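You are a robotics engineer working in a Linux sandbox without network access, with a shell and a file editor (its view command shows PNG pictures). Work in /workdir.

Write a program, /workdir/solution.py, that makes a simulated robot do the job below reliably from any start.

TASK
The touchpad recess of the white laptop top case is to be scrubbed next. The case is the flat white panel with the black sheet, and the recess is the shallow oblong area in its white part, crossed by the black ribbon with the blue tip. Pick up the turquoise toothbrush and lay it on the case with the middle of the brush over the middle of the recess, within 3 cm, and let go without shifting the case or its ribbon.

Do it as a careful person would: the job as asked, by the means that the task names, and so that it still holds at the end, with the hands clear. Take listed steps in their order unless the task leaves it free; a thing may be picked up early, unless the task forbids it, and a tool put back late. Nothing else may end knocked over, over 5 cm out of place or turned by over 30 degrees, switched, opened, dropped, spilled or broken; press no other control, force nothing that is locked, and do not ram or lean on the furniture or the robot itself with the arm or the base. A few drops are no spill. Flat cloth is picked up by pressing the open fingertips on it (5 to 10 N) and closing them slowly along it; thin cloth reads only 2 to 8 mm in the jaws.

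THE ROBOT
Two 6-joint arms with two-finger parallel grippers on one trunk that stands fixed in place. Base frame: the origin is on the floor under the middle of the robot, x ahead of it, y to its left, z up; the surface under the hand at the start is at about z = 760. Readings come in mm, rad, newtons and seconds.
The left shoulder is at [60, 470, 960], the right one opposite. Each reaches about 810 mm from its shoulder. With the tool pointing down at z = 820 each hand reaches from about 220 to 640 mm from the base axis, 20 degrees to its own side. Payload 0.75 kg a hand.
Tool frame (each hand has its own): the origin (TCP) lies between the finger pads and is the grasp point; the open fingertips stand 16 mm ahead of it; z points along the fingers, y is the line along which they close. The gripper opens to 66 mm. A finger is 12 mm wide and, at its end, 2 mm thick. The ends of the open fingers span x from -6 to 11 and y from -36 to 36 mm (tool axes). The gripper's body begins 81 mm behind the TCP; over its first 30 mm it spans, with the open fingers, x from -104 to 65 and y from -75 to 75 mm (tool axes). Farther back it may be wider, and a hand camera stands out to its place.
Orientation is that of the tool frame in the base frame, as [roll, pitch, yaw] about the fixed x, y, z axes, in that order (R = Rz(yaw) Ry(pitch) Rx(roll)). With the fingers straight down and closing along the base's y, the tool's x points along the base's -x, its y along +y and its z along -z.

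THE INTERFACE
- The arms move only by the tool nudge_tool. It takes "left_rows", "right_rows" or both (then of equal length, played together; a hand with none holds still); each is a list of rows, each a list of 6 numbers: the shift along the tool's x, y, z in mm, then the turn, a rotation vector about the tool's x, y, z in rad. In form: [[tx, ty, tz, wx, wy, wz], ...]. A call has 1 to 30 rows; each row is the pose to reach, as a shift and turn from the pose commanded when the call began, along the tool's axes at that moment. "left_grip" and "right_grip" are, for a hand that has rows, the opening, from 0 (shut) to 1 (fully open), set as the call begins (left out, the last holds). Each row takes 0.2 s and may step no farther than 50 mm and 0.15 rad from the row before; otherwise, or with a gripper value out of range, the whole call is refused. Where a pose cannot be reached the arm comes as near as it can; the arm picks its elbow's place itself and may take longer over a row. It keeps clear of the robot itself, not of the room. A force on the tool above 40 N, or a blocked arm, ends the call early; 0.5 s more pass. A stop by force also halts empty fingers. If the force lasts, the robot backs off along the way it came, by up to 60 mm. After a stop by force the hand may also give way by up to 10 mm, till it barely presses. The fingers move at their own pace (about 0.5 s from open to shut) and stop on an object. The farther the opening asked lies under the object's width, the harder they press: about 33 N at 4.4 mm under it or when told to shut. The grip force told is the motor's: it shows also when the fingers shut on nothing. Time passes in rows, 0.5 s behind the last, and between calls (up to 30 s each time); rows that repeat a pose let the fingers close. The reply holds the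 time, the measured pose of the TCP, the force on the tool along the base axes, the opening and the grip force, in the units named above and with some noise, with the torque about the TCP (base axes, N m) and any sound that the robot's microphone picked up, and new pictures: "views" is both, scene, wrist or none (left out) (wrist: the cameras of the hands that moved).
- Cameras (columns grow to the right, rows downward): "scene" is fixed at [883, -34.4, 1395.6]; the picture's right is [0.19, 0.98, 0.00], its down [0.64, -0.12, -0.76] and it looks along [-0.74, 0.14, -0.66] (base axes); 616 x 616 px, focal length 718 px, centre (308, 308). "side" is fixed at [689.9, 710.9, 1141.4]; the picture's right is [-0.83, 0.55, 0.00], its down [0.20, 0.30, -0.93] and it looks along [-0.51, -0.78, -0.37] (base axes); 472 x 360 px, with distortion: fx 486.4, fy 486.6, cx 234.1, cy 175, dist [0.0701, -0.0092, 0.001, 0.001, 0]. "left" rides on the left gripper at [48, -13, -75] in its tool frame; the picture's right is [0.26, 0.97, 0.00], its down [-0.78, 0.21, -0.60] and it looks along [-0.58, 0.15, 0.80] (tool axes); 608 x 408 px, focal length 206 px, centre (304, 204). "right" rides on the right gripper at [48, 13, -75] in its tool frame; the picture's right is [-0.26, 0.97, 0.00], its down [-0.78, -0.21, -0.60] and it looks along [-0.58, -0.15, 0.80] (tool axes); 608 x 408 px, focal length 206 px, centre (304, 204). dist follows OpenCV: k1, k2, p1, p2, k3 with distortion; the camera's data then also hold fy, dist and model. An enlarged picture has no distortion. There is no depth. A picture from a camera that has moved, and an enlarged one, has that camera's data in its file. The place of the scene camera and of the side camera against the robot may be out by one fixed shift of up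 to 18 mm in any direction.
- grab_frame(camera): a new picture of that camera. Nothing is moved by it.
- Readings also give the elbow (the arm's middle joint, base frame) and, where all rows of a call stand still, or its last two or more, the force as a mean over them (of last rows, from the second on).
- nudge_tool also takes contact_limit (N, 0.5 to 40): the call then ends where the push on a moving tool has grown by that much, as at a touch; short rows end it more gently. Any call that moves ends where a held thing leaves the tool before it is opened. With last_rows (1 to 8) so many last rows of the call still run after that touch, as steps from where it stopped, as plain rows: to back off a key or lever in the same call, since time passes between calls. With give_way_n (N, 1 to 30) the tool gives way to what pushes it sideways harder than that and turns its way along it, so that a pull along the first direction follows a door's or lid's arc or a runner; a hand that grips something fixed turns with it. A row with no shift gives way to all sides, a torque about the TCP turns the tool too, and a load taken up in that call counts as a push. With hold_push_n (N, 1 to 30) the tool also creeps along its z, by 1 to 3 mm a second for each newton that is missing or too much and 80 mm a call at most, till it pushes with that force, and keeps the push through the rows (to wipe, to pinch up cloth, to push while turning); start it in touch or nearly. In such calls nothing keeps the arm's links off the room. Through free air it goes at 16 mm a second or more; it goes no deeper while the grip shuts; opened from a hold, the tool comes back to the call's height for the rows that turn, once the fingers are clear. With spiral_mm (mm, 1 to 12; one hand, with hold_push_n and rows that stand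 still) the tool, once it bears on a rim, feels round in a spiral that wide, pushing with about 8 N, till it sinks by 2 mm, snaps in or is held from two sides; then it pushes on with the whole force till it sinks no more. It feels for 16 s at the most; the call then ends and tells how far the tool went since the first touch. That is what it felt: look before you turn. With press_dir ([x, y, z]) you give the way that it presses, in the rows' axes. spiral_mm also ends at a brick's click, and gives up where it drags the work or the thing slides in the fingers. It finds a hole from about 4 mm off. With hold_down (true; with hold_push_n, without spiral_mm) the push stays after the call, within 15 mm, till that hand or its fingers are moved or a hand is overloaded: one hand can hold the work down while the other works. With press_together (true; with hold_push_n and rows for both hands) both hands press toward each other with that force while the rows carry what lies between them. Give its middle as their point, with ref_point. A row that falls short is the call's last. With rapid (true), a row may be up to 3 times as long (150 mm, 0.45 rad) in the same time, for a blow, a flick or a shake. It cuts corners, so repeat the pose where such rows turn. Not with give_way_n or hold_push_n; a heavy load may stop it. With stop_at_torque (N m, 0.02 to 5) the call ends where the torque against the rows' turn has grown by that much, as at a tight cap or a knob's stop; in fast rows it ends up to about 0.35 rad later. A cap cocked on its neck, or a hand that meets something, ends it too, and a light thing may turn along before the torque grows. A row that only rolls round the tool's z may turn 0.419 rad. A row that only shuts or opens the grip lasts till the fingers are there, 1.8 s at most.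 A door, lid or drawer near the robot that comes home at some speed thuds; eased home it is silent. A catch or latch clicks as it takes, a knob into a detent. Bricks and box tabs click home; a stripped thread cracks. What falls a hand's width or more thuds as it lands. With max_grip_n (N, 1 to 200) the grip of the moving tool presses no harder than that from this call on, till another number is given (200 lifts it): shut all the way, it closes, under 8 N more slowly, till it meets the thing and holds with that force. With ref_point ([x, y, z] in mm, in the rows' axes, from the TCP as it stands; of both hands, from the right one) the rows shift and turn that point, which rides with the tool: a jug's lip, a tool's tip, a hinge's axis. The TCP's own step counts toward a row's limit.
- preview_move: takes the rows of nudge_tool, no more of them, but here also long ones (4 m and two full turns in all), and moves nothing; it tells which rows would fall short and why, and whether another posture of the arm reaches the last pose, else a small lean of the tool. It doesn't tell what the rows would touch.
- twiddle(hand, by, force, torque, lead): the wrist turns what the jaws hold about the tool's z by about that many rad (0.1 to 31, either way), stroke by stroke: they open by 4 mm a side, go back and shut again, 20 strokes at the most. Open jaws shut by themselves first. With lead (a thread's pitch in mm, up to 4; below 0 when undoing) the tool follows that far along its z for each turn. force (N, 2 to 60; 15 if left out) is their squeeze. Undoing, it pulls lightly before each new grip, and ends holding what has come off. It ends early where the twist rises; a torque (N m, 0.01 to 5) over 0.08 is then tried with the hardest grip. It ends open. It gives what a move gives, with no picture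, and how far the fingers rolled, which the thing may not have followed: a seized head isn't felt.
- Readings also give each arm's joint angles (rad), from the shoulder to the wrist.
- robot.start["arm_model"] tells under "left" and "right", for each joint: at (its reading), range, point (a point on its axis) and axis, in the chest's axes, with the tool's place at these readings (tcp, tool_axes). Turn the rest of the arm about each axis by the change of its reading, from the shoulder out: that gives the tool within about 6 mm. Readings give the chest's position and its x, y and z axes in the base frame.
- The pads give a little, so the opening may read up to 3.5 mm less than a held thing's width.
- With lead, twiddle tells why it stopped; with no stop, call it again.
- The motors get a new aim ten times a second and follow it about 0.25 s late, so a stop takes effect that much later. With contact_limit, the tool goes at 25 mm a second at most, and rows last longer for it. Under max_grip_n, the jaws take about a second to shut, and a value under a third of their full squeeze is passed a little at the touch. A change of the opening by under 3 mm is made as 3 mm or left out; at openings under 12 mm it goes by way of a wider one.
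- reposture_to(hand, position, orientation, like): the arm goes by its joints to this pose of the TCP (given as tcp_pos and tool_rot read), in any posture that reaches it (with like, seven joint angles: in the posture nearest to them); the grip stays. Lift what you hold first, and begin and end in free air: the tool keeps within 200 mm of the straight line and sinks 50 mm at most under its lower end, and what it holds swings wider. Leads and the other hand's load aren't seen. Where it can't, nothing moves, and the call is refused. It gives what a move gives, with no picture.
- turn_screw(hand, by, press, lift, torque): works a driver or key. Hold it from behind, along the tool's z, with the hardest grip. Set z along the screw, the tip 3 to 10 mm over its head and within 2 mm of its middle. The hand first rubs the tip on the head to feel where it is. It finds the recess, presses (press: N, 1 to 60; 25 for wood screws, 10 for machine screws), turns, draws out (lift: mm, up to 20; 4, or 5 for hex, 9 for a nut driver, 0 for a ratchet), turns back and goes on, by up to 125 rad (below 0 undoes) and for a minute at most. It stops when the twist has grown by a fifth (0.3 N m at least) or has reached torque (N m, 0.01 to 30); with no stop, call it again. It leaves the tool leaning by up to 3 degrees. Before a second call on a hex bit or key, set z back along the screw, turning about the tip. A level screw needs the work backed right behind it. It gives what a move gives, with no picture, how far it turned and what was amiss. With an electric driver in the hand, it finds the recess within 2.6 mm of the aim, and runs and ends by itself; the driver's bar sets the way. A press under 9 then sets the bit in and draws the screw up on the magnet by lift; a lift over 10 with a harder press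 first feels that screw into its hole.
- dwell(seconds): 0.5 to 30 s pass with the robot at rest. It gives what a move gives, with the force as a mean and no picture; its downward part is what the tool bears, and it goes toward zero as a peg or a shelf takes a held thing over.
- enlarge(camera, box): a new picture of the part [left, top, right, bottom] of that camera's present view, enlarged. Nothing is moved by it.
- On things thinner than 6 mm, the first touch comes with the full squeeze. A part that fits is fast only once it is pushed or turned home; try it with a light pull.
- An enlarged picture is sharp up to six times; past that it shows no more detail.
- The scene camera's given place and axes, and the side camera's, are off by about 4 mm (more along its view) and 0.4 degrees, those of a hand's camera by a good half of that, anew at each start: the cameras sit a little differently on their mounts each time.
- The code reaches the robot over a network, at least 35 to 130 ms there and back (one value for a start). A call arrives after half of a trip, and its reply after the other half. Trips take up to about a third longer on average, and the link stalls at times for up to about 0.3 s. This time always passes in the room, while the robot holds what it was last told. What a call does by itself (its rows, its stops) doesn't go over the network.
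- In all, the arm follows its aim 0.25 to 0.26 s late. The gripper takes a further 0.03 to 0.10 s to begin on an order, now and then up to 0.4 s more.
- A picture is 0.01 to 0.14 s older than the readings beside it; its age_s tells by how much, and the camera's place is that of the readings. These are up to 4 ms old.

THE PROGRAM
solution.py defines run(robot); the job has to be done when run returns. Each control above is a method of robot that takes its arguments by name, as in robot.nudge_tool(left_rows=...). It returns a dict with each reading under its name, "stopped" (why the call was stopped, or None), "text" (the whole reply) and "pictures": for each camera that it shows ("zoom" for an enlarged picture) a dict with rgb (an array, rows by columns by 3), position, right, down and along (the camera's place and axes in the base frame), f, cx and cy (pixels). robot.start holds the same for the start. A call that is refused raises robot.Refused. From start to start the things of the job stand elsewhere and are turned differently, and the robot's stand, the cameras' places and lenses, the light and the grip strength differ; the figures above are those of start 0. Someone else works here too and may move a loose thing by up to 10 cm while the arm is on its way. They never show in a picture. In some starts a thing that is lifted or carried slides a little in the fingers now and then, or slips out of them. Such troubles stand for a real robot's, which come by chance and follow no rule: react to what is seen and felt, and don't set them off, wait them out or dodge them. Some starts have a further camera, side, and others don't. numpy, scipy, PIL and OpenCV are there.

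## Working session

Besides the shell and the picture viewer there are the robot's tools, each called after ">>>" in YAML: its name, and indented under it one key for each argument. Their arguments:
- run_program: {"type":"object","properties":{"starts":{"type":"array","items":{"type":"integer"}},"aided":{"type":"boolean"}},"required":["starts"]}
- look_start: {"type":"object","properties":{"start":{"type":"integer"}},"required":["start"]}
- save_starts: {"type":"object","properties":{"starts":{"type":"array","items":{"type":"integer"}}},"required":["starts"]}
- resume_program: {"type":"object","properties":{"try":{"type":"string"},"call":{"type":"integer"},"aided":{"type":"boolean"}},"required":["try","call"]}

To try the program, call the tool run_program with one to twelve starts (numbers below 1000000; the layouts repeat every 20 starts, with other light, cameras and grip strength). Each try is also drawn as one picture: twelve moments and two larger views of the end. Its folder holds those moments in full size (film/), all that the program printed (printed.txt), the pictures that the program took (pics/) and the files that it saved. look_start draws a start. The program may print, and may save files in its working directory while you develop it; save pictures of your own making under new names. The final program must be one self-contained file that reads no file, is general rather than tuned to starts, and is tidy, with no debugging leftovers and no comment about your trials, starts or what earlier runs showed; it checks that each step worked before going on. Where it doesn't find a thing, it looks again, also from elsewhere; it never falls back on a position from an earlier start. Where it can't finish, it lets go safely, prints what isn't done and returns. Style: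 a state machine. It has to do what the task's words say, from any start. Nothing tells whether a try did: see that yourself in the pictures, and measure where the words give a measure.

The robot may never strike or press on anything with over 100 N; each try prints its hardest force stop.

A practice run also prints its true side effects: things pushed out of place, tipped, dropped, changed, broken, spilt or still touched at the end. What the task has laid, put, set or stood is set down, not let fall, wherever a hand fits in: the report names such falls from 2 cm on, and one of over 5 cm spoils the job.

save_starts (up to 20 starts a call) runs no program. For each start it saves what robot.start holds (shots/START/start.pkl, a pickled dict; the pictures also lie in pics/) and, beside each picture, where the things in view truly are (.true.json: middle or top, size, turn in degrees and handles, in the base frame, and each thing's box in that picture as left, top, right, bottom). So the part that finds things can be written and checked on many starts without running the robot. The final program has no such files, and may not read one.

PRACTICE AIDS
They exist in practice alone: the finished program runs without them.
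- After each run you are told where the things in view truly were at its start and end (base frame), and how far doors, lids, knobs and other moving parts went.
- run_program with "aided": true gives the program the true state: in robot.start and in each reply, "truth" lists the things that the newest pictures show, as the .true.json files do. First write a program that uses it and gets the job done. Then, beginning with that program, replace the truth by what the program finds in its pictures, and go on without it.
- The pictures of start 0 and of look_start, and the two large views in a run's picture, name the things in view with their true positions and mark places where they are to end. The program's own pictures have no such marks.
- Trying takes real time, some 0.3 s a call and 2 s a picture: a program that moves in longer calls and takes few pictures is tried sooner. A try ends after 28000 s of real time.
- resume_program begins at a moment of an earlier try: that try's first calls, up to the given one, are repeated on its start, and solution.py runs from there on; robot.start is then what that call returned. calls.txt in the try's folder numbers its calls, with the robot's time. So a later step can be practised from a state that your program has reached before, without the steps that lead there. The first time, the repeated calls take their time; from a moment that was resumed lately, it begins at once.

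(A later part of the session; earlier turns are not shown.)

```bash
cd /workdir && cat build.sh && cat src/motion.py
```

```text
#!/bin/bash
cd /workdir
if [ "$1" = final ]; then cat src/vision.py src/motion.py | grep -v 'view.debug' > solution.py; else cat src/vision.py src/motion.py src/dev.py $1 > solution.py; fi
python3 -c "import solution"


class Hand:
    """One arm. It is steered by its pinch point, between the fingers just behind their ends."""

    PINCH = 11.0
    WRIST = 211.0  # from the pinch point back to the wrist's pitch joint
    LINK = 303.0  # length of the upper arm, and of the forearm
    STRETCH = 572.0  # the tool leans outward so that the wrist stays this near the shoulder
    MAX_LEAN = 0.45
    BODY_X = 238.0  # nearer than this, the gripper has to lean away from the robot's own body
    MAX_TWIST = 2.98
    MAX_TILT = 0.2
    FULL_OPENING = 66.0

    def __init__(self, robot, side, readings):
        self.robot, self.side, self.readings = robot, side, readings
        joint = robot.start["arm_model"][side]["point"][1]
        self.shoulder = np.add(readings["chest position"], np.dot(joint, readings["chest axes"]))
        self.arm_tilt = np.eye(3)  # what the read orientation has over the true one, in the arm's axes
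        self.aim_tcp, self.aim_axes = self.tcp, self.read_axes
        self.rising = None  # the way the shoulder last moved
        self.trail = np.zeros(3)  # the lag foreseen for the last move
        self.picture = None

    def reading(self, name):
        return self.readings[f"{self.side}_{name}"]

    @property
    def tcp(self):
        return np.array(self.reading("tcp_pos"), float)

    @property
    def read_axes(self):
        return Rotation.from_euler("xyz", self.reading("tool_rot")).as_matrix()

    @property
    def axes(self):
        return self.tilt(self.tcp).T @ self.read_axes

    @property
    def point(self):
        return self.tcp + self.PINCH * self.axes[:, 2]

    @property
    def yaw(self):
        return np.arctan2(self.axes[1, 0], self.axes[0, 0])

    def tilt(self, point):
        """The error of the read orientation at a point; it swings round with the arm."""
        swing = rotation(0, 0, self.azimuth(point))
        return swing @ self.arm_tilt @ swing.T

    def add_tilt(self, tilt):
        swing = rotation(0, 0, self.azimuth(self.tcp))
        arm_tilt = self.arm_tilt @ swing.T @ tilt @ swing
        if Rotation.from_matrix(arm_tilt).magnitude() < self.MAX_TILT:
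            self.arm_tilt = arm_tilt

    def view(self):
        if self.picture is None:
            self.take(self.robot.grab_frame(camera=self.side))
        view = View(self.picture, self.tcp, self.read_axes, self.reading("opening"))
        view.level(self.tilt(self.tcp))
        return view

    def take(self, reply):
        self.readings.update({name: reply[name] for name in self.readings if name in reply})
        self.picture = reply.get("pictures", {}).get(self.side)

    def reach(self, point):
        return level_distance(point, self.shoulder)

    def azimuth(self, point):
        return np.arctan2(point[..., 1] - self.shoulder[1], point[..., 0] - self.shoulder[0])

    def twist(self, point, yaw):
        """The wrist's roll that a yaw needs at a point, counted from the middle of its range."""
        return wrap(yaw - self.azimuth(point) - np.pi)

    def elevation(self, point):
        """The upper arm's angle over the horizon."""
        out, up = self.reach(point), point[2] + self.WRIST - self.shoulder[2]
        stretch = min(np.hypot(out, up), self.STRETCH)
        return np.arctan2(up, out) + np.arccos(stretch / (2 * self.LINK))

    def posture(self, point, yaw):
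        """Tool axes with x along the yaw and the fingers as nearly straight down as reach allows."""
        outward = heading(self.azimuth(point))
        for lean in np.arange(0.0, self.MAX_LEAN, 0.01):
            wrist = point + self.WRIST * (np.cos(lean) * UP - np.sin(lean) * outward)
            if np.linalg.norm(wrist - self.shoulder) <= self.STRETCH:
                break
        upright = np.column_stack([heading(yaw), heading(yaw - np.pi / 2), -UP])
        inward = np.clip((self.BODY_X - point[0]) / 130, 0, 0.25)
        return rotation(0, inward, 0) @ rotation(*lean * np.cross(outward, UP)) @ upright

    def lag(self, point):
        """How far from its aim the soft arm will come to rest on going to a point."""
        lag = self.tcp - self.aim_tcp
        climb = self.elevation(point) - self.elevation(self.point)
        if abs(climb) > 0.015 and (climb > 0) != self.rising:
            self.rising = bool(climb > 0)
            outward = heading(self.azimuth(point))
            sideways = np.cross(UP, outward)
            out, up = (-6.0, 11 - 0.055 * self.reach(point)) if self.rising else (4.0, 7.0)
            return out * outward + up * UP + (lag @ sideways) * sideways
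        return lag

    def move(self, point, yaw=None, pace=16.0, opening=None):
        """Bring the pinch point to a place, by `pace` mm a row; False if it was stopped."""
        yaw = self.yaw if yaw is None else yaw
        twist_now = self.twist(self.point, self.yaw)
        twist = twist_now + wrap(self.twist(point, yaw) - twist_now)
        if abs(twist) > self.MAX_TWIST + 0.25:
            twist = wrap(twist)
        twist = np.clip(twist, -self.MAX_TWIST, self.MAX_TWIST)
        turn = twist - twist_now + wrap(self.azimuth(point) - self.azimuth(self.point))
        axes = self.posture(point, self.yaw + turn)
        self.trail = self.lag(point)
        start, end = self.tcp - self.trail, point - self.PINCH * axes[:, 2] - self.trail
        rest = Rotation.from_matrix(self.aim_axes.T @ self.tilt(point) @ axes @ rotation(0, 0, turn))
        count = int(np.ceil(max(np.linalg.norm(end - start) / pace,
                                (abs(turn) + rest.magnitude()) / 0.14, 1)))
        shares = np.linspace(0, 1, count + 1)
        path = [(start + share * (end - start), self.aim_axes @ rotation(*share * rest.as_rotvec())
                 @ rotation(0, 0, -share * turn)) for share in shares]
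        slack = np.linspace(self.aim_tcp, start, int(np.linalg.norm(start - self.aim_tcp) / 40) + 2)
        return self.follow([(tcp, self.aim_axes) for tcp in slack[1:]] + path[1:] + path[-1:], opening)

    def shift(self, rise=0.0, rows=3, opening=None):
        """Raise or lower the aim and stay there."""
        return self.follow([(self.aim_tcp + rise * UP, self.aim_axes)] * rows, opening)

    def follow(self, path, opening=None):
        """Play poses of the TCP as rows, keeping track of the robot's aim; False if it was stopped."""
        grip = {} if opening is None else {f"{self.side}_grip": opening / self.FULL_OPENING}
        for first in range(0, len(path), 20):
            part = path[first:first + 20]
            rows = [np.r_[(tcp - self.aim_tcp) @ self.aim_axes,
                          Rotation.from_matrix(self.aim_axes.T @ axes).as_rotvec()].tolist()
                    for tcp, axes in part]
            reply = self.robot.nudge_tool(**{f"{self.side}_rows": rows}, **grip)
            self.take(reply)
            self.aim_tcp, self.aim_axes = part[-1]
            if reply["stopped"]:
                print(f"The {self.side} hand was stopped: {reply['stopped']}")
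                self.aim_tcp, self.aim_axes, self.rising = self.tcp, self.read_axes, None
                return False
            if "out of reach" in reply["text"]:
                self.aim_tcp, self.aim_axes = self.tcp - self.trail, self.read_axes
                break
        return True

    def touch_down(self, lowest, step):
        """Sink in small steps till something bears the tool, then take the push off it again."""
        free_force, overdrive = self.reading("wrist_force")[2], 0.0
        while self.point[2] > lowest:
            height = self.point[2]
            if not self.shift(-step):
                return False
            sunk, force = height - self.point[2], self.reading("wrist_force")[2]
            overdrive = max(overdrive + step - sunk, 0.0)
            if sunk > 0.7 * step:
                free_force, overdrive = max(min(force, free_force + 1.0), 4.0), 0.0
            elif (force > max(free_force, 4.0) + 2.5 and overdrive > 1.2) or overdrive > 12:
                return self.shift(5.0, rows=1)
        return False

    def ease_up(self, rise):
        """Lift the fingertips a hair, by the shoulder alone, so that they drag on nothing."""
        goal = self.point[2] + rise
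        axis = np.cross(heading(self.azimuth(self.point)), UP) / self.reach(self.point)
        for step in [5.0] + [2.0] * 24:
            if self.point[2] >= goal:
                return True
            swing = rotation(*step * axis)
            arm = self.aim_tcp - self.shoulder
            self.follow([(self.shoulder + swing @ arm, swing @ self.aim_axes)])
        return False


class State(Enum):
    SURVEY = auto()
    SEARCH = auto()
    APPROACH = auto()
    ALIGN = auto()
    GRIP = auto()
    CARRY = auto()
    AIM = auto()
    LOWER = auto()
    RELEASE = auto()
    WITHDRAW = auto()
    CLEAR = auto()
    FINISH = auto()
    GIVE_UP = auto()
    END = auto()


class Job:
    """Moves the brush in legs: to the recess, or first to a spot that both hands reach."""

    HOVER = 90.0  # over the brush, to look
    CARRY_HEIGHT = 42.0
    CLEAR_Z = 920.0
    NARROW = 32.0  # opening round the brush
    EASY_REACH = 570.0  # with the fingers straight down
    FULL_REACH = 645.0  # with the fingers leaning
    MAX_DROOP = 0.28
    SLANT = 1.3  # of the brush to the case's rim while it is carried over it
    GRIP_STATIONS = (36.0, 48.0, 26.0, 58.0, 16.0, 66.0, 4.0)  # from the middle to the tail, best first
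    TOLERANCE = 22.0
    MAX_TRIES = 16
    LOOKOUTS = ((280, 300, 980), (270, 90, 1000), (420, 110, 1000), (380, 400, 1000), (480, 280, 980))

    def __init__(self, robot):
        self.robot = robot
        readings = {name: value for name, value in robot.start.items() if name != "pictures"}
        self.hands = [Hand(robot, side, readings) for side in ("left", "right")]
        self.fixed_cameras = [name for name in ("scene", "side") if name in robot.start["pictures"]]
        self.hand = self.hands[0]
        self.case = self.brush = self.place = self.origin = None
        self.final_leg = self.laid = False
        self.station = self.GRIP_STATIONS[0]
        self.sidestep = self.skew = self.grip_height = 0.0
        self.droop = 0.0  # counted from how the gripped brush looked before it was lifted
        self.resting_droop = 0.0
        self.failed_grips = []
        self.tries = self.legs = self.searches = self.misses = 0
        self.trouble = ""

    def run(self):
        state = State.SURVEY
        while state is not State.END:
            try:
                state = getattr(self, state.name.lower())()
            except self.robot.Refused as refusal:
                self.trouble = f"a call was refused ({refusal})"
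                if state is State.GIVE_UP:
                    print(f"The hands could not be cleared: {self.trouble}.")
                state = State.END if state is State.GIVE_UP else State.GIVE_UP

    # Seeing

    def fixed_views(self):
        return [View(self.robot.grab_frame(camera=name)["pictures"][name])
                for name in self.fixed_cameras]

    def case_in(self, view):
        """The case in a view, which is levelled by it; None if it doesn't show."""
        case = (self.case and find_case(view, self.case)) or find_case(view)
        if case:
            view.level(case.tilt)
        return case

    def sight_all(self):
        """Each camera's view with its case, the surest of which is kept; None if none shows it."""
        sightings = [(view, self.case_in(view)) for view in self.fixed_views()]
        for hand in self.hands:
            hand.picture = None
            view = hand.view()
            case = self.case_in(view)
            if case and case.match > 0.75:
                hand.add_tilt(case.tilt)
            sightings.append((view, case))
        cases = [(view.doubt(case.middle) / case.match, case) for view, case in sightings if case]
        if not cases:
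            return None
        self.case = min(cases, key=lambda entry: entry[0])[1]
        return sightings

    def sight_case(self):
        """Measure the case from the working hand, and with it that hand's tilt."""
        view = self.hand.view()
        case = find_case(view, self.case)
        if not case or (case.match < 0.75 and level_distance(case.middle, self.case.middle) > 30):
            return False
        self.hand.add_tilt(case.tilt)
        self.case = case
        return True

    def lying_brush(self, view, case):
        """The brush at rest in a view, be it on the bench or on the case."""
        brush = find_brush(view, (BENCH_Z + BRUSH_AXIS) * UP)
        if brush and case and gap_to_box(case_coordinates(case, brush.middle), CASE_OUTLINE) == 0:
            brush = find_brush(view, case.middle + BRUSH_AXIS * UP)
        return brush

    def sight_brush(self, least_seen=0.65):
        brush = self.lying_brush(self.hand.view(), self.case)
        if brush and brush.seen > least_seen:
            self.brush = brush
            return True
        return False

    def holding(self):
        return 4.0 < self.hand.reading("opening") < BRUSH_WIDTH + 4

    def sight_held_brush(self):
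        """Measure how the brush sits in the jaws; False if it doesn't show there."""
        hand, view = self.hand, self.hand.view()
        fits = []
        for droop in np.arange(-0.2, 0.8, 0.05):
            brush = find_brush(view, hand.point, np.cos(droop) * UP - np.sin(droop) * heading(hand.yaw))
            if brush and abs(wrap(brush.yaw - hand.yaw)) < 0.5:
                fits.append((brush.match, droop, brush))
        if not fits:
            return False
        _, droop, brush = max(fits, key=lambda fit: fit[0])
        self.droop = droop - self.resting_droop
        self.station = (hand.point - brush.middle) @ heading(brush.yaw) / np.cos(droop)
        self.skew = wrap(brush.yaw - hand.yaw)
        return True

    # Planning

    def surface_under(self, point):
        over_case = gap_to_box(case_coordinates(self.case, point), CASE_OUTLINE) == 0
        return BENCH_Z + CASE_FLOOR * over_case

    def pinch_at(self, place):
        """Where the pinch point is when it holds the brush lying at a place."""
        point = place.middle + self.station * heading(place.yaw)
        return np.r_[point[:2], self.surface_under(point) + BRUSH_AXIS]

    def grip_point(self):
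        return self.pinch_at(self.brush) + self.sidestep * heading(self.brush.yaw + np.pi / 2)

    def finger_room(self, station, sidestep):
        """How far the closing fingertips stay from the ribbon and the case's rim."""
        sweep = sidestep + np.linspace(-self.NARROW / 2, self.NARROW / 2, 17)[:, None]
        tips = case_coordinates(self.case, self.brush.middle + station * heading(self.brush.yaw)
                                + sweep * heading(self.brush.yaw + np.pi / 2))
< truncated lines 339-387 >
...1, -down]])
                moved = cv2.warpAffine(room, shift, room.shape[::-1])
                clearance = np.minimum(clearance, moved + 10 * (abs(back) > 30))
            twist = np.maximum(*(np.abs(hand.twist(grid, yaw + turn)) for hand in self.hands))
            score = np.minimum(clearance, 70) - 0.5 * np.maximum(reach - 520, 0) - 25 * abs(turn)
            score[~usable | (clearance < 28) | (twist > Hand.MAX_TWIST - 0.15)] = -np.inf
            if score.max() > best_score:
                point = grid[np.unravel_index(np.argmax(score), score.shape)]
                best = Place(point - self.station * heading(yaw + turn), wrap(yaw + turn))
                best_score = score.max()
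        return best

    def plan_leg(self, sightings):
        """Choose the hand and where it takes the brush; False if there is no way."""
        self.choose_grip()
        goals = {hand: self.goal(hand, self.brush.yaw) for hand in self.hands}
        to_brush = {hand: hand.reach(self.pinch_at(self.brush)) for hand in self.hands}
        to_goal = {hand: hand.reach(self.pinch_at(goals[hand])) for hand in self.hands}
        picker, layer = min(to_brush, key=to_brush.get), min(to_goal, key=to_goal.get)
        if to_goal[picker] < self.EASY_REACH:
            layer = picker
        spot = None
        if layer is not picker and to_brush[layer] > self.EASY_REACH:
            spot = self.relay_spot(sightings, goals[layer].yaw)
        self.final_leg = not spot or layer.reach(self.pinch_at(spot)) > to_brush[layer] - 25
        self.hand, self.place = (layer, goals[layer]) if self.final_leg else (picker, spot)
        return max(to_brush[self.hand], to_goal[layer]) < self.FULL_REACH

    def send(self, hand, lookout):
        """Take an empty hand to a high place on its own side; False if it doesn't get there."""
        point = np.multiply(lookout, (1.0, np.sign(hand.shoulder[1]), 1.0))
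        if np.linalg.norm(hand.point - point) > 40:
            hand.move(point, hand.azimuth(point) + np.pi - 0.8 * np.sign(hand.shoulder[1]),
                      pace=40.0, opening=Hand.FULL_OPENING)
        return np.linalg.norm(hand.point - point) < 55

    def other_hand(self):
        return self.hands[self.hand is self.hands[0]]

    def retry(self, trouble, state=State.WITHDRAW):
        self.trouble = trouble
        self.tries += 1
        if self.tries > self.MAX_TRIES:
            return State.GIVE_UP
        print(f"Trying again: {trouble}.")
        return state

    def take_back(self, trouble):
        """Return the held brush to where it was picked up."""
        self.place, self.final_leg = self.origin, False
        return self.retry(trouble, State.CARRY)

    def shorten_leg(self):
        """Make for the nearer end of the leg, as both are known to be fit to lay the brush on."""
        if (level_distance(self.pinch_at(self.origin), self.hand.point)
                < level_distance(self.pinch_at(self.place), self.hand.point)):
            self.place, self.final_leg = self.origin, False

    # States

    def survey(self):
        """Find the case and the brush; see whether the job is done, else plan the next leg."""
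        sightings = self.sight_all()
        found = [(view, case, self.lying_brush(view, case or self.case))
                 for view, case in sightings or ()]
        found = sorted((entry for entry in found if entry[2] and entry[2].seen > 0.65),
                       key=lambda entry: entry[0].doubt(entry[2].middle) / entry[2].seen)
        if not found:
            self.trouble = f"the {'toothbrush' if sightings else 'case'} was not found"
            return State.SEARCH
        self.brush = found[0][2]
        if self.laid:
            offsets = [level_distance(brush.middle, on_case(case, CASE_RECESS))
                       for _, case, brush in found if case]
            if not offsets:
                self.trouble = "no view shows the toothbrush together with the case"
                return State.SEARCH
            print(f"The brush's middle lies {offsets[0]:.0f} mm from the middle of the recess.")
            if offsets[0] < self.TOLERANCE:
                clear = all(hand.point[2] > self.CLEAR_Z for hand in self.hands)
                return State.FINISH if clear else State.CLEAR
            self.laid = False
        if not self.plan_leg(sightings):
            self.trouble = "no way was found to bring it there within the arms' reach"
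            return State.SEARCH
        self.legs += 1
        if self.legs > self.MAX_TRIES:
            self.trouble = "it did not come to lie there in many tries"
            return State.GIVE_UP
        return State.APPROACH

    def search(self):
        """Look from elsewhere: one hand goes to its next lookout while the other stands aside."""
        if self.searches >= 2 * len(self.LOOKOUTS):
            return State.GIVE_UP
        self.hand = self.hands[self.searches % 2]
        lookout = (self.searches // 2 + (self.searches > 0)) % len(self.LOOKOUTS)
        self.send(self.other_hand(), self.LOOKOUTS[0])
        self.send(self.hand, self.LOOKOUTS[lookout])
        self.searches += 1
        return State.SURVEY

    def approach(self):
        """Clear the other hand away and hover over the brush, at another height after each miss."""
        hand = self.hand
        self.send(self.other_hand(), self.LOOKOUTS[0])
        height = self.HOVER + (0.0, 30.0, -25.0)[self.misses % 3]
        for _ in range(2):
            if not hand.move(self.grip_point() + height * UP, self.brush.yaw, pace=35.0,
                             opening=Hand.FULL_OPENING):
                return self.retry("the hand was stopped on its way to the toothbrush")
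            self.sight_case()
            if not self.sight_brush(least_seen=0.45):
                self.misses += 1
                return self.retry("the toothbrush does not show under the hand")
            self.choose_grip()
            distance = level_distance(self.grip_point(), hand.point)
            if distance < 25 and abs(wrap(self.brush.yaw - hand.yaw)) < 0.25:
                return State.ALIGN
            if distance > 70:
                break
        return self.retry("the toothbrush is not where it was")

    def align(self):
        """Come down in stages, each on a new picture; round the handle only once centred on it."""
        hand = self.hand
        for stage in range(8):
            if not self.sight_brush(least_seen=0.55):
                return self.retry("the toothbrush is no longer under the hand")
            point = self.grip_point()
            leeway = 8 + 0.4 * (hand.point[2] - point[2])
            if level_distance(point, hand.point) > leeway or abs(wrap(self.brush.yaw - hand.yaw)) > 0.3:
                return self.retry("the toothbrush is not where it was")
            centred = stage > 1 and abs((point - hand.point) @ heading(hand.yaw + np.pi / 2)) < 3.5
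            height = 8.0 if centred else 25.0 if stage else 45.0
            opening = self.NARROW if stage else None
            if not hand.move(point + height * UP, self.brush.yaw, opening=opening):
                return self.retry("the hand met something on its way down")
            if centred:
                return State.GRIP
        return self.retry("the fingers could not be centred over the toothbrush")

    def brush_between_fingers(self):
        if not self.sight_brush():
            return False
        along, aside, _ = (self.pinch_at(self.brush) - self.hand.point) @ self.hand.axes
        return abs(along) < 12 and abs(aside) < 11 and abs(wrap(self.brush.yaw - self.hand.yaw)) < 0.3

    def grip(self):
        """Feel for the surface, ease off it (over the rim, if that is in the way), shut and lift."""
        hand = self.hand
        self.failed_grips.append((self.station, self.sidestep))
        if not self.brush_between_fingers():
            return self.retry("the toothbrush is not between the fingers")
        point = self.pinch_at(self.brush)
        cramped = self.finger_room(self.station, self.sidestep) < 2 and len(self.failed_grips) < 4
        if not (hand.touch_down(point[2] - 15, step=2.0) and hand.ease_up(1.0 + CASE_RIM * cramped)):
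            return self.retry("the fingers did not find the surface")
        if not self.brush_between_fingers():
            return self.retry("the toothbrush is not between the fingers")
        self.laid = False
        hand.shift(rows=5, opening=0.0)
        self.resting_droop = 0.0
        if not self.holding() or not self.sight_held_brush():
            return self.retry("the fingers shut without the toothbrush", State.RELEASE)
        self.resting_droop, self.droop = self.droop, 0.0
        self.failed_grips.clear()
        self.origin = Place(self.brush.middle, self.brush.yaw)
        self.grip_height = hand.point[2] - point[2]
        hand.move(np.r_[hand.point[:2], self.carry_level()], pace=10.0)
        return State.CARRY

    def carry_level(self):
        """Low, but with the lower end of the brush well clear of the case and its ribbon."""
        dip = abs(np.sin(self.droop)) * (BRUSH_HALF + self.station * np.sign(self.droop))
        return BENCH_Z + BRUSH_AXIS + self.grip_height + max(self.CARRY_HEIGHT, 36 + dip)

    def next_stop(self):
        """The end of the next stretch, and the hand's yaw there.

        The brush goes over the rim crosswise: lying along the rim, it would leave no room for a finger.
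        """
        hand = self.hand
        end, yaw = self.pinch_at(self.place), self.place.yaw - self.skew
        way = np.linspace(hand.point, end, 80)
        gaps = gap_to_box(case_coordinates(self.case, way), CASE_OUTLINE)
        if gaps[0] > 20 and gaps[-1] == 0:
            end = way[np.argmin(gaps)]
            yaw -= np.sign(hand.twist(end, yaw)) * self.SLANT
        share = 1 / (1 + level_distance(end, hand.point) // 200)
        return hand.point + share * (end - hand.point), hand.yaw + share * wrap(yaw - hand.yaw)

    def carry(self):
        """Go to the place in stretches, checking the hold and the height after each."""
        hand = self.hand
        for _ in range(12):
            if not self.holding():
                return self.retry("the toothbrush slipped out of the fingers")
            if not self.sight_held_brush() or abs(self.droop) > self.MAX_DROOP:
                self.shorten_leg()
                return self.retry("the toothbrush has sagged in the fingers", State.LOWER)
            if (level_distance(self.pinch_at(self.place), hand.point) < 15
                    and abs(wrap(self.place.yaw - self.skew - hand.yaw)) < 0.3):
                return State.AIM
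            level = self.carry_level()
            if hand.point[2] < level - 6:
                moved = hand.move(np.r_[hand.point[:2], level], pace=10.0)
            else:
                point, yaw = self.next_stop()
                moved = hand.move(np.r_[point[:2], np.clip(hand.point[2], level, level + 5)], yaw)
            if not moved and self.holding():
                return self.retry("the hand was stopped while carrying", State.CARRY)
        self.trouble = "the hand cannot get to the place"
        return State.GIVE_UP

    def aim(self):
        """Measure the case from over the place, and put the place right by it."""
        if self.place is self.origin:
            return State.LOWER
        if not self.sight_case() and not self.sight_all():
            return self.take_back("the case was not found")
        if self.final_leg:
            self.place = self.goal(self.hand, self.hand.yaw)
        elif self.case_gap(self.place) < 20:
            self.place = self.relay_spot(self.sight_all() or (), self.place.yaw)
            if not self.place:
                return self.take_back("no bare spot was found that both hands reach")
        if level_distance(self.pinch_at(self.place), self.hand.point) > 30:
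            return self.retry("the place is not where it was", State.CARRY)
        return State.LOWER

    def case_gap(self, place):
        stations = np.linspace(-BRUSH_HALF, BRUSH_HALF, 9)[:, None]
        local = case_coordinates(self.case, place.middle + stations * heading(place.yaw))
        return min(gap_to_box(local, CASE_OUTLINE).min(), gap_to_box(local, CASE_RIBBON).min())

    def lower(self):
        """Come down over the place, then sink till the brush rests."""
        hand = self.hand
        for height in (20.0, 7.0):
            self.sight_held_brush()
            if self.final_leg and self.sight_case():
                self.place = self.goal(hand, hand.yaw)
            point = self.pinch_at(self.place) + self.grip_height * UP
            stops = [point + height * UP]
            if level_distance(point, hand.point) > 10 + height:
                stops.insert(0, np.r_[point[:2], self.carry_level()])
            for stop in stops:
                hand.move(stop, self.place.yaw - self.skew, pace=8.0)
                if not self.holding():
                    return self.retry("the toothbrush slipped out of the fingers")
        rests = hand.touch_down(point[2] - 12, step=1.5)
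        if not self.holding():
            return self.retry("the toothbrush slipped out of the fingers")
        if not rests and self.place is not self.origin:
            return self.take_back("nothing bore the toothbrush at the place")
        self.laid = self.final_leg
        return State.RELEASE

    def release(self):
        """Ease the fingertips off the surface and open them only a little, to touch nothing."""
        self.hand.ease_up(0.7)
        self.hand.shift(rows=4, opening=self.hand.reading("opening") + 13)
        return State.WITHDRAW

    def withdraw(self):
        """Rise straight up, and open fully once the fingers are clear."""
        hand = self.hand
        top = np.r_[hand.point[:2], BENCH_Z + BRUSH_AXIS + self.HOVER]
        if hand.point[2] < top[2] - 60:
            hand.move(top - 55 * UP, pace=10.0)
        hand.move(top, pace=25.0, opening=Hand.FULL_OPENING)
        self.droop = 0.0
        return State.SURVEY

    def clear(self):
        """Take both hands well away, then check the brush once more."""
        if not all([self.send(hand, self.LOOKOUTS[0]) for hand in (self.other_hand(), self.hand)]):
            return self.retry("a hand was stopped on its way out", State.SURVEY)
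        return State.SURVEY

    def finish(self):
        print("Done: the toothbrush lies over the touchpad recess, and the hands are clear.")
        return State.END

    def give_up(self):
        """Set down what is held, let go and clear the hands."""
        print(f"Not done: the toothbrush is not known to lie over the recess; {self.trouble}.")
        if self.holding():
            self.shorten_leg()
            self.lower()
            self.release()
        if self.hand.point[2] < BENCH_Z + self.HOVER:
            self.withdraw()
        self.clear()
        return State.END


def run(robot):
    Job(robot).run()
```

```bash
cd /workdir && cat src/vision.py
```

```text
"""Lay the turquoise toothbrush over the touchpad recess of the laptop top case.

Lengths are in mm, angles in rad, forces in N, and places in the base frame.
"""
from collections import namedtuple
from enum import Enum, auto
from itertools import product

import cv2
import numpy as np
from scipy.ndimage import gaussian_filter1d
from scipy.optimize import least_squares
from scipy.spatial.transform import Rotation

UP = np.array([0.0, 0.0, 1.0])
BENCH_Z = 760.0
BENCH_AREA = (150.0, 850.0, -600.0, 600.0)

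# The brush: its width along its length, from the head (-) to the tail (+).
BRUSH_HALF = 82.0
BRUSH_WIDTH = 16.0
BRUSH_AXIS = 5.0  # height of the handle's axis over what it lies on
BRUSH_ROUNDNESS = 0.65  # the handle's height over its width
BRUSH_WIDTHS = np.array([(-82, 0), (-79, 3), (-55, 6), (-47, 5.5), (-27, 6.5), (-12, 10),
                         (1, 12), (13, 10.5), (31, 14.5), (48, 16), (65, 14), (77, 10.5),
                         (84, 5), (85, 0)])

# The case in its own axes: x from the recess toward the black sheet, y along its length.
CASE_FLOOR = 7.0
CASE_RIM = 5.0  # over the floor
CASE_OUTLINE = np.array([(-94, -144), (94, -144), (94, 144), (-94, 144.0)])
CASE_SHEET = np.array([(-19, -125), (68, -125), (68, 124.5), (-19, 124.5), (-19, 30), (-8, 30),
                       (-8, 74.5), (22, 74.5), (22, 21), (27.5, 21), (27.5, -65), (15.5, -65),
                       (15.5, -59), (-8, -59), (-8, -15.5), (-19, -15.5)])
CASE_LABEL = np.array([(40, 45.5), (54, 45.5), (54, 65), (40, 65)])
CASE_RIBBON = np.array([(-116, -29), (-13, -29), (-13, -5), (-116, -5.0)])
CASE_RECESS = np.array([-48.0, -22.0])

# A finger's hull in the tool frame, with y counted outward from its pad.
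FINGER_HULL = np.array([(x, y, z) for z, half, inner, outer in
                        ((17, 7.5, -0.5, 3), (-40, 13, 3, 46), (-81, 18, 7, 46))
                        for x in (-half, half) for y in (inner, outer)])

Brush = namedtuple("Brush", "middle yaw match seen")  # yaw points to the tail
Case = namedtuple("Case", "middle yaw match tilt", defaults=(0.0, np.eye(3)))
Place = namedtuple("Place", "middle yaw")


def wrap(angle):
    return (angle + np.pi) % (2 * np.pi) - np.pi


def heading(yaw):
    return np.array([np.cos(yaw), np.sin(yaw), 0.0])


def rotation(*vector):
    return Rotation.from_rotvec(vector).as_matrix()


def level_distance(first, second):
    return np.linalg.norm((first - second)[..., :2], axis=-1)


def on_case(case, points):
    """Base-frame places, on the case's floor, of points given in the case's axes."""
    axes = np.array([heading(case.yaw), heading(case.yaw + np.pi / 2)])
    return case.middle + np.asarray(points, float) @ axes


def case_coordinates(case, points):
    axes = np.array([heading(case.yaw), heading(case.yaw + np.pi / 2)])
    return (np.asarray(points, float) - case.middle) @ axes.T


def bench_grid(area, step, z):
    """Points of a level grid; rows run along x and columns along y."""
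    x, y = np.meshgrid(np.arange(area[0], area[1], step), np.arange(area[2], area[3], step),
                       indexing="ij")
    return np.dstack([x, y, np.full_like(x, z)])


class View:
    """One picture with its camera; a hand's picture also knows where its fingers are."""

    def __init__(self, picture, tcp=None, axes=None, opening=None):
        self.rgb = np.asarray(picture["rgb"], np.float32)
        self.position = np.asarray(picture["position"], float)
        self.axes = np.array([picture["right"], picture["down"], picture["along"]], float)
        self.focal = np.array([picture["f"], picture.get("fy", picture["f"])])
        self.centre = np.array([picture["cx"], picture["cy"]]) - 0.5
        self.dist = np.asarray(picture.get("dist", np.zeros(5)), float)
        self.tcp = tcp
        self.clear = np.ones(self.rgb.shape[:2], np.float32)
        if tcp is not None:
            for side in (-1, 1):
                hull = (FINGER_HULL + (0, max(opening, BRUSH_WIDTH) / 2, 0)) * (1, side, 1)
                outline = self.project(tcp + hull @ axes.T).round().astype(np.int32)
                cv2.fillConvexPoly(self.clear, cv2.convexHull(outline), 0)

    def level(self, tilt):
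        """Take a known tilt of the hand out of the camera's place."""
        if self.tcp is not None:
            self.position = self.tcp + (self.position - self.tcp) @ tilt
            self.axes = self.axes @ tilt

    def doubt(self, point):
        """About how far off this view may put a point."""
        return 15.0 if self.tcp is None else 0.08 * np.linalg.norm(point - self.position)

    def project(self, points):
        local = (points - self.position) @ self.axes.T
        flat = local[..., :2] / np.maximum(local[..., 2:], 1.0)
        r2 = np.minimum((flat ** 2).sum(-1, keepdims=True), 2.0)
        return flat * (1 + self.dist[0] * r2 + self.dist[1] * r2 ** 2) * self.focal + self.centre

    def rays(self, pixels):
        flat = (pixels - self.centre) / self.focal
        r2 = (flat ** 2).sum(-1, keepdims=True)
        flat = flat / (1 + self.dist[0] * r2 + self.dist[1] * r2 ** 2)
        return np.column_stack([flat, np.ones(len(flat))]) @ self.axes

    def sample(self, image, points):
        """What an image of this view holds at a 2-D array of places; 0 outside it."""
        pixels = np.clip(self.project(points), -9, 9999).astype(np.float32)
        return cv2.remap(image, pixels, None, cv2.INTER_LINEAR)

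    def turquoise(self):
        red, green, blue = cv2.split(cv2.GaussianBlur(self.rgb, (0, 0), 0.7))
        return ((green - red > 0.13 * (green + red) + 5) & (blue > 0.75 * green)
                & (blue < 1.15 * green)).astype(np.uint8)

    def surfaces(self):
        """How white, how dark and how much like the wooden bench each pixel is, 0 to 1."""
        rgb = cv2.GaussianBlur(self.rgb, (0, 0), 0.8)
        light = rgb.min(2)
        level = max(np.percentile(light, 97), 120.0)
        paper = np.median(rgb[light >= np.percentile(light, 97)], axis=0)
        red, _, blue = cv2.split(rgb * np.clip(paper.mean() / paper, 0.85, 1.15).astype(np.float32))
        wood = np.clip(((red - blue) / (red + blue + 30) - 0.07) / 0.08, 0, 1)
        pale = np.clip((light / level - 0.35) / 0.25, 0, 1)
        keep = self.clear * (1 - self.turquoise())
        return cv2.merge([(keep * layer).astype(np.float32)
                          for layer in (pale * (1 - wood), (1 - pale) * (1 - wood), wood)])


def find_brush(view, origin, normal=UP):
    """The brush, taken to have its axis in the plane through origin; None if it isn't seen."""
    mask = view.turquoise()
    _, labels, stats, _ = cv2.connectedComponentsWithStats(mask)
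    rays = view.rays(np.column_stack([columns, rows]))
    slope = np.maximum(-rays @ normal, 1e-3)
    depth = (view.position - origin) @ normal / slope
    points = view.position + depth[:, None] * rays
    areas = depth ** 2 / view.focal.prod() / slope
    inside = np.all((points[:, :2] > BENCH_AREA[::2]) & (points[:, :2] < BENCH_AREA[1::2]), axis=1)
    found = []
    for label in 1 + np.argsort(-stats[1:, cv2.CC_STAT_AREA])[:4]:
        blob = inside & (labels[rows, columns] == label)
        if blob.sum() >= 30 and 250 < areas[blob].sum() < 6000:
            found.append(fit_brush(view, normal, points[inside], areas[inside], blob[inside]))
    return max((brush for brush in found if credible(view, brush)),
               key=lambda brush: brush.match * brush.seen, default=None)


def credible(view, brush):
    """From afar the neck fades and the ends can be mistaken, so the match has to be closer."""
    close = np.linalg.norm(brush.middle - view.position) < 260
    return brush.seen > 0.45 and brush.match > (0.75 if close else 0.88)


def fit_brush(view, normal, points, areas, member):
    """Match the brush's widths to those of the turquoise points that lie in line with a blob."""
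    for _ in range(2):
        centre = np.average(points[member], axis=0, weights=areas[member])
        axis = np.linalg.eigh(np.cov(points[member].T, aweights=areas[member]))[1][:, -1]
        along = (points - centre) @ axis
        aside = (points - centre) @ np.cross(normal, axis)
        member = member | ((np.abs(aside) < 9) & (np.abs(along) < 130))
    sight = view.position - centre
    widening = np.hypot(1, BRUSH_ROUNDNESS * (sight @ np.cross(normal, axis)) / (sight @ normal))
    stations = np.arange(-200.0, 201.0)
    widths = np.histogram(along[member], len(stations), (-200.5, 200.5), weights=areas[member])[0]
    hidden = view.sample(view.clear, (centre + stations[:, None] * axis)[None])[0] < 0.9
    clear = np.convolve(hidden, np.ones(9), "same") == 0
    widths = clear * gaussian_filter1d(widths, 2.0) / widening
    shifts = np.arange(-100.0, 101.0)
    fits = []
    for sign in (1, -1):
        models = np.interp(sign * (stations - shifts[:, None]), *BRUSH_WIDTHS.T)
        shown = models * clear
        scale = np.clip(shown @ widths / ((shown ** 2).sum(1) + 1e-6), 0.45, 1.3)
        match = 1 - ((widths - scale[:, None] * shown) ** 2).sum(1) / (widths @ widths + 1e-6)
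        best = np.argmax(match)
        fits.append(Brush(centre + shifts[best] * axis, np.arctan2(sign * axis[1], sign * axis[0]),
                          match[best], shown[best].sum() / models[best].sum()))
    return max(fits, key=lambda brush: brush.match)


def case_template(yaw, step):
    """Evidence that white, dark and wood give for the case, on a grid about its middle."""
    half = int(np.ceil(200 / step))
    template = np.zeros((2 * half + 1, 2 * half + 1, 3), np.float32)
    turned = Case(np.zeros(3), yaw)
    for outline, evidence in ((CASE_OUTLINE + 14 * np.sign(CASE_OUTLINE), (-1, -0.3, 0.6)),
                              (CASE_OUTLINE, (1, -1, -1)), (CASE_SHEET, (-0.7, 1, -1)),
                              (CASE_LABEL, (1, -1, -1)), (CASE_RIBBON, (-0.5, 1, -0.5))):
        corners = (on_case(turned, outline)[:, 1::-1] / step + half) * 16
        cv2.fillPoly(template, [corners.round().astype(np.int32)], evidence, shift=4)
    return template


def find_case(view, near=None):
    """The case, sought all over the bench or within 13 cm of a former sighting; or None."""
    step = 4.0
    if near is None:
        area, yaws = BENCH_AREA, np.arange(-np.pi, np.pi, np.pi / 36)
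    else:
        area = np.repeat(near.middle[:2], 2) + (-132, 133, -132, 133)
        yaws = near.yaw + np.arange(-0.6, 0.61, 0.06)
    grid = bench_grid(np.add(area, (-200, 200, -200, 200)), step, BENCH_Z + CASE_FLOOR)
    surfaces = view.surfaces()
    plan = view.sample(surfaces, grid)
    best = (-np.inf,)
    for yaw in yaws:
        scores = cv2.matchTemplate(plan, case_template(yaw, step), cv2.TM_CCORR)
        _, score, _, (column, row) = cv2.minMaxLoc(scores)
        best = max(best, (score, row, column, yaw))
    _, row, column, yaw = best
    margin = int(np.ceil(200 / step))
    case = refine_case(view, surfaces, Case(grid[row + margin, column + margin], yaw))
    return case if case is not None and case.match > 0.6 else None


def case_edges(viewpoint):
    """Points on the white edges seen from a viewpoint, with normals to the white and heights."""
    edges = []
    for outline, inward, height in ((CASE_OUTLINE, 1, CASE_RIM), (CASE_SHEET, -1, 0),
                                    (CASE_LABEL, 1, 0)):
        for start, end in zip(outline, np.roll(outline, -1, axis=0)):
            length = np.linalg.norm(end - start)
            along = (end - start) / length
            normal = inward * np.array([-along[1], along[0]])
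            outer_wall_shows = height > 0 and (viewpoint - start) @ normal < 0
            for distance in np.arange(3.0, length - 2, 4.0):
                point = start + distance * along
                if not outer_wall_shows and gap_to_box(point, CASE_RIBBON) > 6:
                    edges.append((point, normal, height))
    return (np.array(column) for column in zip(*edges))


def gap_to_box(points, corners):
    beyond = np.maximum(corners.min(0) - points, points - corners.max(0))
    return np.linalg.norm(np.maximum(beyond, 0), axis=-1)


def refine_case(view, surfaces, case):
    """Fit the case's edges, and with them a hand's tilt, which is read a few degrees off."""
    points, normals, heights = case_edges(case_coordinates(case, view.position))
    on_hand = view.tcp is not None
    pivot = view.tcp if on_hand else view.position
    doubt = np.array([1e3, 1e3, 4.0, 1e3, 0.06, 0.06] if on_hand else [1e3, 1e3, 1, 1e3, 1e-4, 1e-4])
    first = np.r_[case.middle, case.yaw, 0.0, 0.0]

    def frame(pose):
        tilt = rotation(pose[4], pose[5], 0)
        axes = np.array([heading(pose[3]), heading(pose[3] + np.pi / 2), UP]) @ tilt.T
        return pivot + tilt @ (pose[:3] - pivot), axes

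    def gaps(pose, rays, used):
        origin, axes = frame(pose)
        eye, rays = axes @ (view.position - origin), rays @ axes.T
        hits = eye + rays * ((heights[used] - eye[2]) / rays[:, 2])[:, None]
        return ((hits[:, :2] - points[used]) * normals[used]).sum(1)

    def misfit(pose, rays, used):
        return np.r_[0.5 * np.arcsinh(gaps(pose, rays, used)), (pose - first) / doubt]

    pose = first
    for span in (14, 9, 5, 4):
        offsets = np.arange(-span - 4, span + 4.1, 0.5)
        across = points[:, None] + offsets[:, None] * normals[:, None]
        origin, axes = frame(pose)
        probes = origin + across @ axes[:2] + heights[:, None, None] * axes[2]
        samples = view.sample(surfaces, probes)
        steps = 7.5 * gaussian_filter1d(samples[..., 0], 3.0, axis=1, order=1)[:, 8:-8]
        shown = samples.sum(2)[:, np.abs(offsets) <= 4].min(1) > 0.9
        used = shown & (steps.max(1) > 0.4)
        if used.sum() < 25:
            return None
        peaks = 8 + np.argmax(steps * (1 - 0.4 * (offsets[8:-8] / span) ** 2), axis=1)
        rays = probes[used, peaks[used]] - view.position
        pose = least_squares(misfit, pose, args=(rays, used), x_scale="jac").x
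    agreed = np.abs(gaps(pose, rays, used)) < 2.0
    view.debug = (pose, probes[used, len(offsets) // 2], agreed, np.abs(normals[used][agreed]).sum(0))
    if np.abs(normals[used][agreed]).sum(0).min() < 6:
        return None
    return Case(pose[:3], wrap(pose[3]), agreed.sum() / shown.sum(), rotation(pose[4], pose[5], 0))
```

```bash
cd /workdir && sed -n 330,392p src/motion.py; ls runs | tail -12; cat src/inject3.py; cat src/dev.py
```

```text
        """How far the closing fingertips stay from the ribbon and the case's rim."""
        sweep = sidestep + np.linspace(-self.NARROW / 2, self.NARROW / 2, 17)[:, None]
        tips = case_coordinates(self.case, self.brush.middle + station * heading(self.brush.yaw)
                                + sweep * heading(self.brush.yaw + np.pi / 2))
        rim = np.abs((np.abs(tips) - CASE_OUTLINE.max(0)).max(1))
        return min(gap_to_box(tips, CASE_RIBBON).min(), rim.min())

    def choose_grip(self):
        """Where to take the brush: near its balance, with room for the fingers."""
        def merit(grip):
            station, sidestep = grip
            room = min(self.finger_room(station, sidestep), 14.0)
            return (2 * np.sqrt(14 * room) - 0.15 * abs(station - self.GRIP_STATIONS[0])
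                    - 1.5 * abs(sidestep) - 10 * self.failed_grips.count(grip))
        self.station, self.sidestep = max(product(self.GRIP_STATIONS, (0.0, -3.0, 3.0)), key=merit)

    def goal(self, hand, yaw):
        """The brush along the recess, turned little from a yaw, with the fingers beside the ribbon."""
        places = []
        for side in (1, -1):
            shifts = [shift for shift in range(9) if gap_to_box(
                CASE_RECESS + (0, side * (self.station + shift)), CASE_RIBBON) >= 16]
            middle = on_case(self.case, CASE_RECESS + (0, side * min(shifts, default=8)))
            places.append(Place(middle, wrap(self.case.yaw + side * np.pi / 2)))

        def effort(place):
            point = self.pinch_at(place)
            return abs(wrap(place.yaw - yaw)) + max(hand.reach(point) - self.EASY_REACH - 35, 0) / 5
        return min(places, key=effort)

    def relay_spot(self, sightings, yaw):
        """A place on bare bench that both hands reach; None if no view shows one."""
        step = 4.0
        grid = bench_grid(BENCH_AREA, step, self.case.middle[2])
        local = case_coordinates(self.case, grid)
        bare = np.zeros(grid.shape[:2], bool)
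        for view, case in sightings:
            if case:
                wood = view.sample(view.surfaces(), on_case(case, local) - CASE_FLOOR * UP)[..., 2]
                bare |= cv2.blur(wood, (3, 3)) > 0.5
        for station in np.linspace(-BRUSH_HALF, BRUSH_HALF, 17):
            bare |= level_distance(grid, self.brush.middle + station * heading(self.brush.yaw)) < 22
        bare &= (gap_to_box(local, CASE_OUTLINE) > 0) & (gap_to_box(local, CASE_RIBBON) > 0)
        bare = cv2.medianBlur(bare.astype(np.uint8), 3)
        room = step * cv2.distanceTransform(np.pad(bare, 1), cv2.DIST_L2, 5)[1:-1, 1:-1]
        reach = np.maximum(*(hand.reach(grid) for hand in self.hands))
        usable = (reach < self.FULL_REACH - 20) & (level_distance(grid, np.zeros(3)) > 270)
        best, best_score = None, -np.inf
        for turn in np.arange(-np.pi, np.pi, np.pi / 12):
            clearance = room
            for back in np.linspace(self.station - BRUSH_HALF, self.station + BRUSH_HALF, 9):
                across, down = -back * heading(yaw + turn)[1::-1] / step
                shift = np.array([[1, 0, -across], [0, 1, -down]])
                moved = cv2.warpAffine(room, shift, room.shape[::-1])
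                clearance = np.minimum(clearance, moved + 10 * (abs(back) > 30))
            twist = np.maximum(*(np.abs(hand.twist(grid, yaw + turn)) for hand in self.hands))
            score = np.minimum(clearance, 70) - 0.5 * np.maximum(reach - 520, 0) - 25 * abs(turn)
            score[~usable | (clearance < 28) | (twist > Hand.MAX_TWIST - 0.15)] = -np.inf
            if score.max() > best_score:
                point = grid[np.unravel_index(np.argmax(score), score.shape)]
                best = Place(point - self.station * heading(yaw + turn), wrap(yaw + turn))
                best_score = score.max()
        return best
021_start224
021_start226
021_start227
021_start228
021_start231
021_start232
021_start235
022_start222
023_start222
024_start240
024_start244
024_start247

class _Job(Job):
    """lays the brush at the bench's near edge on the first leg"""
    def relay_spot(self, sightings, yaw):
        if self.legs < 3 and self.brush.middle[1] > 60:
            return Place(np.array([213.0, -45.0, 767.0]), np.pi / 2)
        return super().relay_spot(sightings, yaw)


# ---- development harness ----
import pickle
np.set_printoptions(suppress=True)
_Job = Job
class Spy:
    def __init__(s, robot):
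        s.r = robot; s.start = robot.start; s.Refused = robot.Refused; s.T = {}; s.log = []; s.state = ''; s.last = dict(robot.start); s.job=None; s.lines=[]
        s.note(robot.start)
    def note(s, r):
        for t in r.get('truth') or []: s.T[t['name']] = t
        s.last.update(r)
    def nudge_tool(s, **kw):
        r = s.r.nudge_tool(**kw); s.note(r)
        side = 'left' if 'left_rows' in kw else 'right'
        h = [h for h in s.job.hands if h.side == side][0]
        row = np.array(kw[side + '_rows'][-1]); aim = h.aim_tcp + h.aim_axes @ row[:3]
        p = np.array(r[side + '_tcp_pos']); o = heading(h.azimuth(p))
        s.lines.append(f"  {s.state:8s} {side[0]} t{r['time_s']:.1f} at {np.round(p,1)} r{h.reach(p):.0f} lag {(p-aim)@o:.1f} {(p-aim)[2]:.1f} F {r[side+'_wrist_force']} o {r[side+'_opening']} {r['stopped'] or ''}{''.join(' SHORT ' + l[-70:] for l in r['text'].splitlines() if 'reach' in l or 'short' in l)}")
        return r
    def grab_frame(s, **kw):
        r = s.r.grab_frame(**kw); s.note(r)
        c = kw['camera']; p = dict(r['pictures'][c]); p['rgb'] = cv2.imencode('.png', p['rgb'])[1]
        s.log.append((s.state, {**{k: v for k, v in s.last.items() if k not in ('truth', 'text', 'arm_model')}, 'pictures': {c: p}, 'T': dict(s.T)}))
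        return r
def run(robot):
    spy = Spy(robot); job = _Job(spy); spy.job = job
    for st in State:
        if st is State.END: continue
        def wrapf(f, name):
            def g():
                spy.state = name
                nxt = f()
                b = spy.T.get('old toothbrush'); rb = spy.T.get('keyboard ribbon')
                h = job.hand
                line = f"{name}>{nxt.name} {h.side[0]} t{spy.last['time_s']:.0f} pt{np.round(h.point).astype(int)} tilt{np.round(np.degrees(Rotation.from_matrix(h.arm_tilt).as_rotvec()[:2])).astype(int)}"
                if name in ('SURVEY', 'ALIGN') and job.brush: line += f" B{np.round(job.brush.middle[:2]).astype(int)}{np.degrees(job.brush.yaw):.0f} m{job.brush.match:.2f}"
                if name in ('SURVEY', 'AIM', 'APPROACH') and job.case: line += f" C{np.round(on_case(job.case, CASE_RECESS)).astype(int)}{np.degrees(job.case.yaw):.0f} m{job.case.match:.2f}"
                if name in ('SURVEY', 'AIM') and job.place: line += f" P{np.round(job.place.middle[:2]).astype(int)}{np.degrees(job.place.yaw):.0f}"
                if name in ('GRIP', 'CARRY', 'LOWER'): line += f" s{job.station:.0f} dr{np.degrees(job.droop):.0f}/{np.degrees(job.resting_droop):.0f} sk{np.degrees(job.skew):.0f} gh{job.grip_height:.1f} o{h.reading('opening')}"
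                if b: line += f" |true {[int(v) for v in b['centre']]} {b['yaw']:.0f} {b['tilt']}"
                cs = spy.T.get('laptop top case')
                if name in ('SURVEY','GRIP','AIM','LOWER','RELEASE') and rb and cs: line += f" K{[int(v) for v in cs['centre'][:2]]} R{[int(v) for v in rb['own_corners'][0]]}"
                spy.lines.append(line)
                return nxt
            return g
        setattr(job, st.name.lower(), wrapf(getattr(job, st.name.lower()), st.name))
    try:
        job.run()
    finally:
        pickle.dump(spy.log, open('log.pkl', 'wb')); open('trace.txt', 'w').write('\n'.join(spy.lines) + '\n')
```

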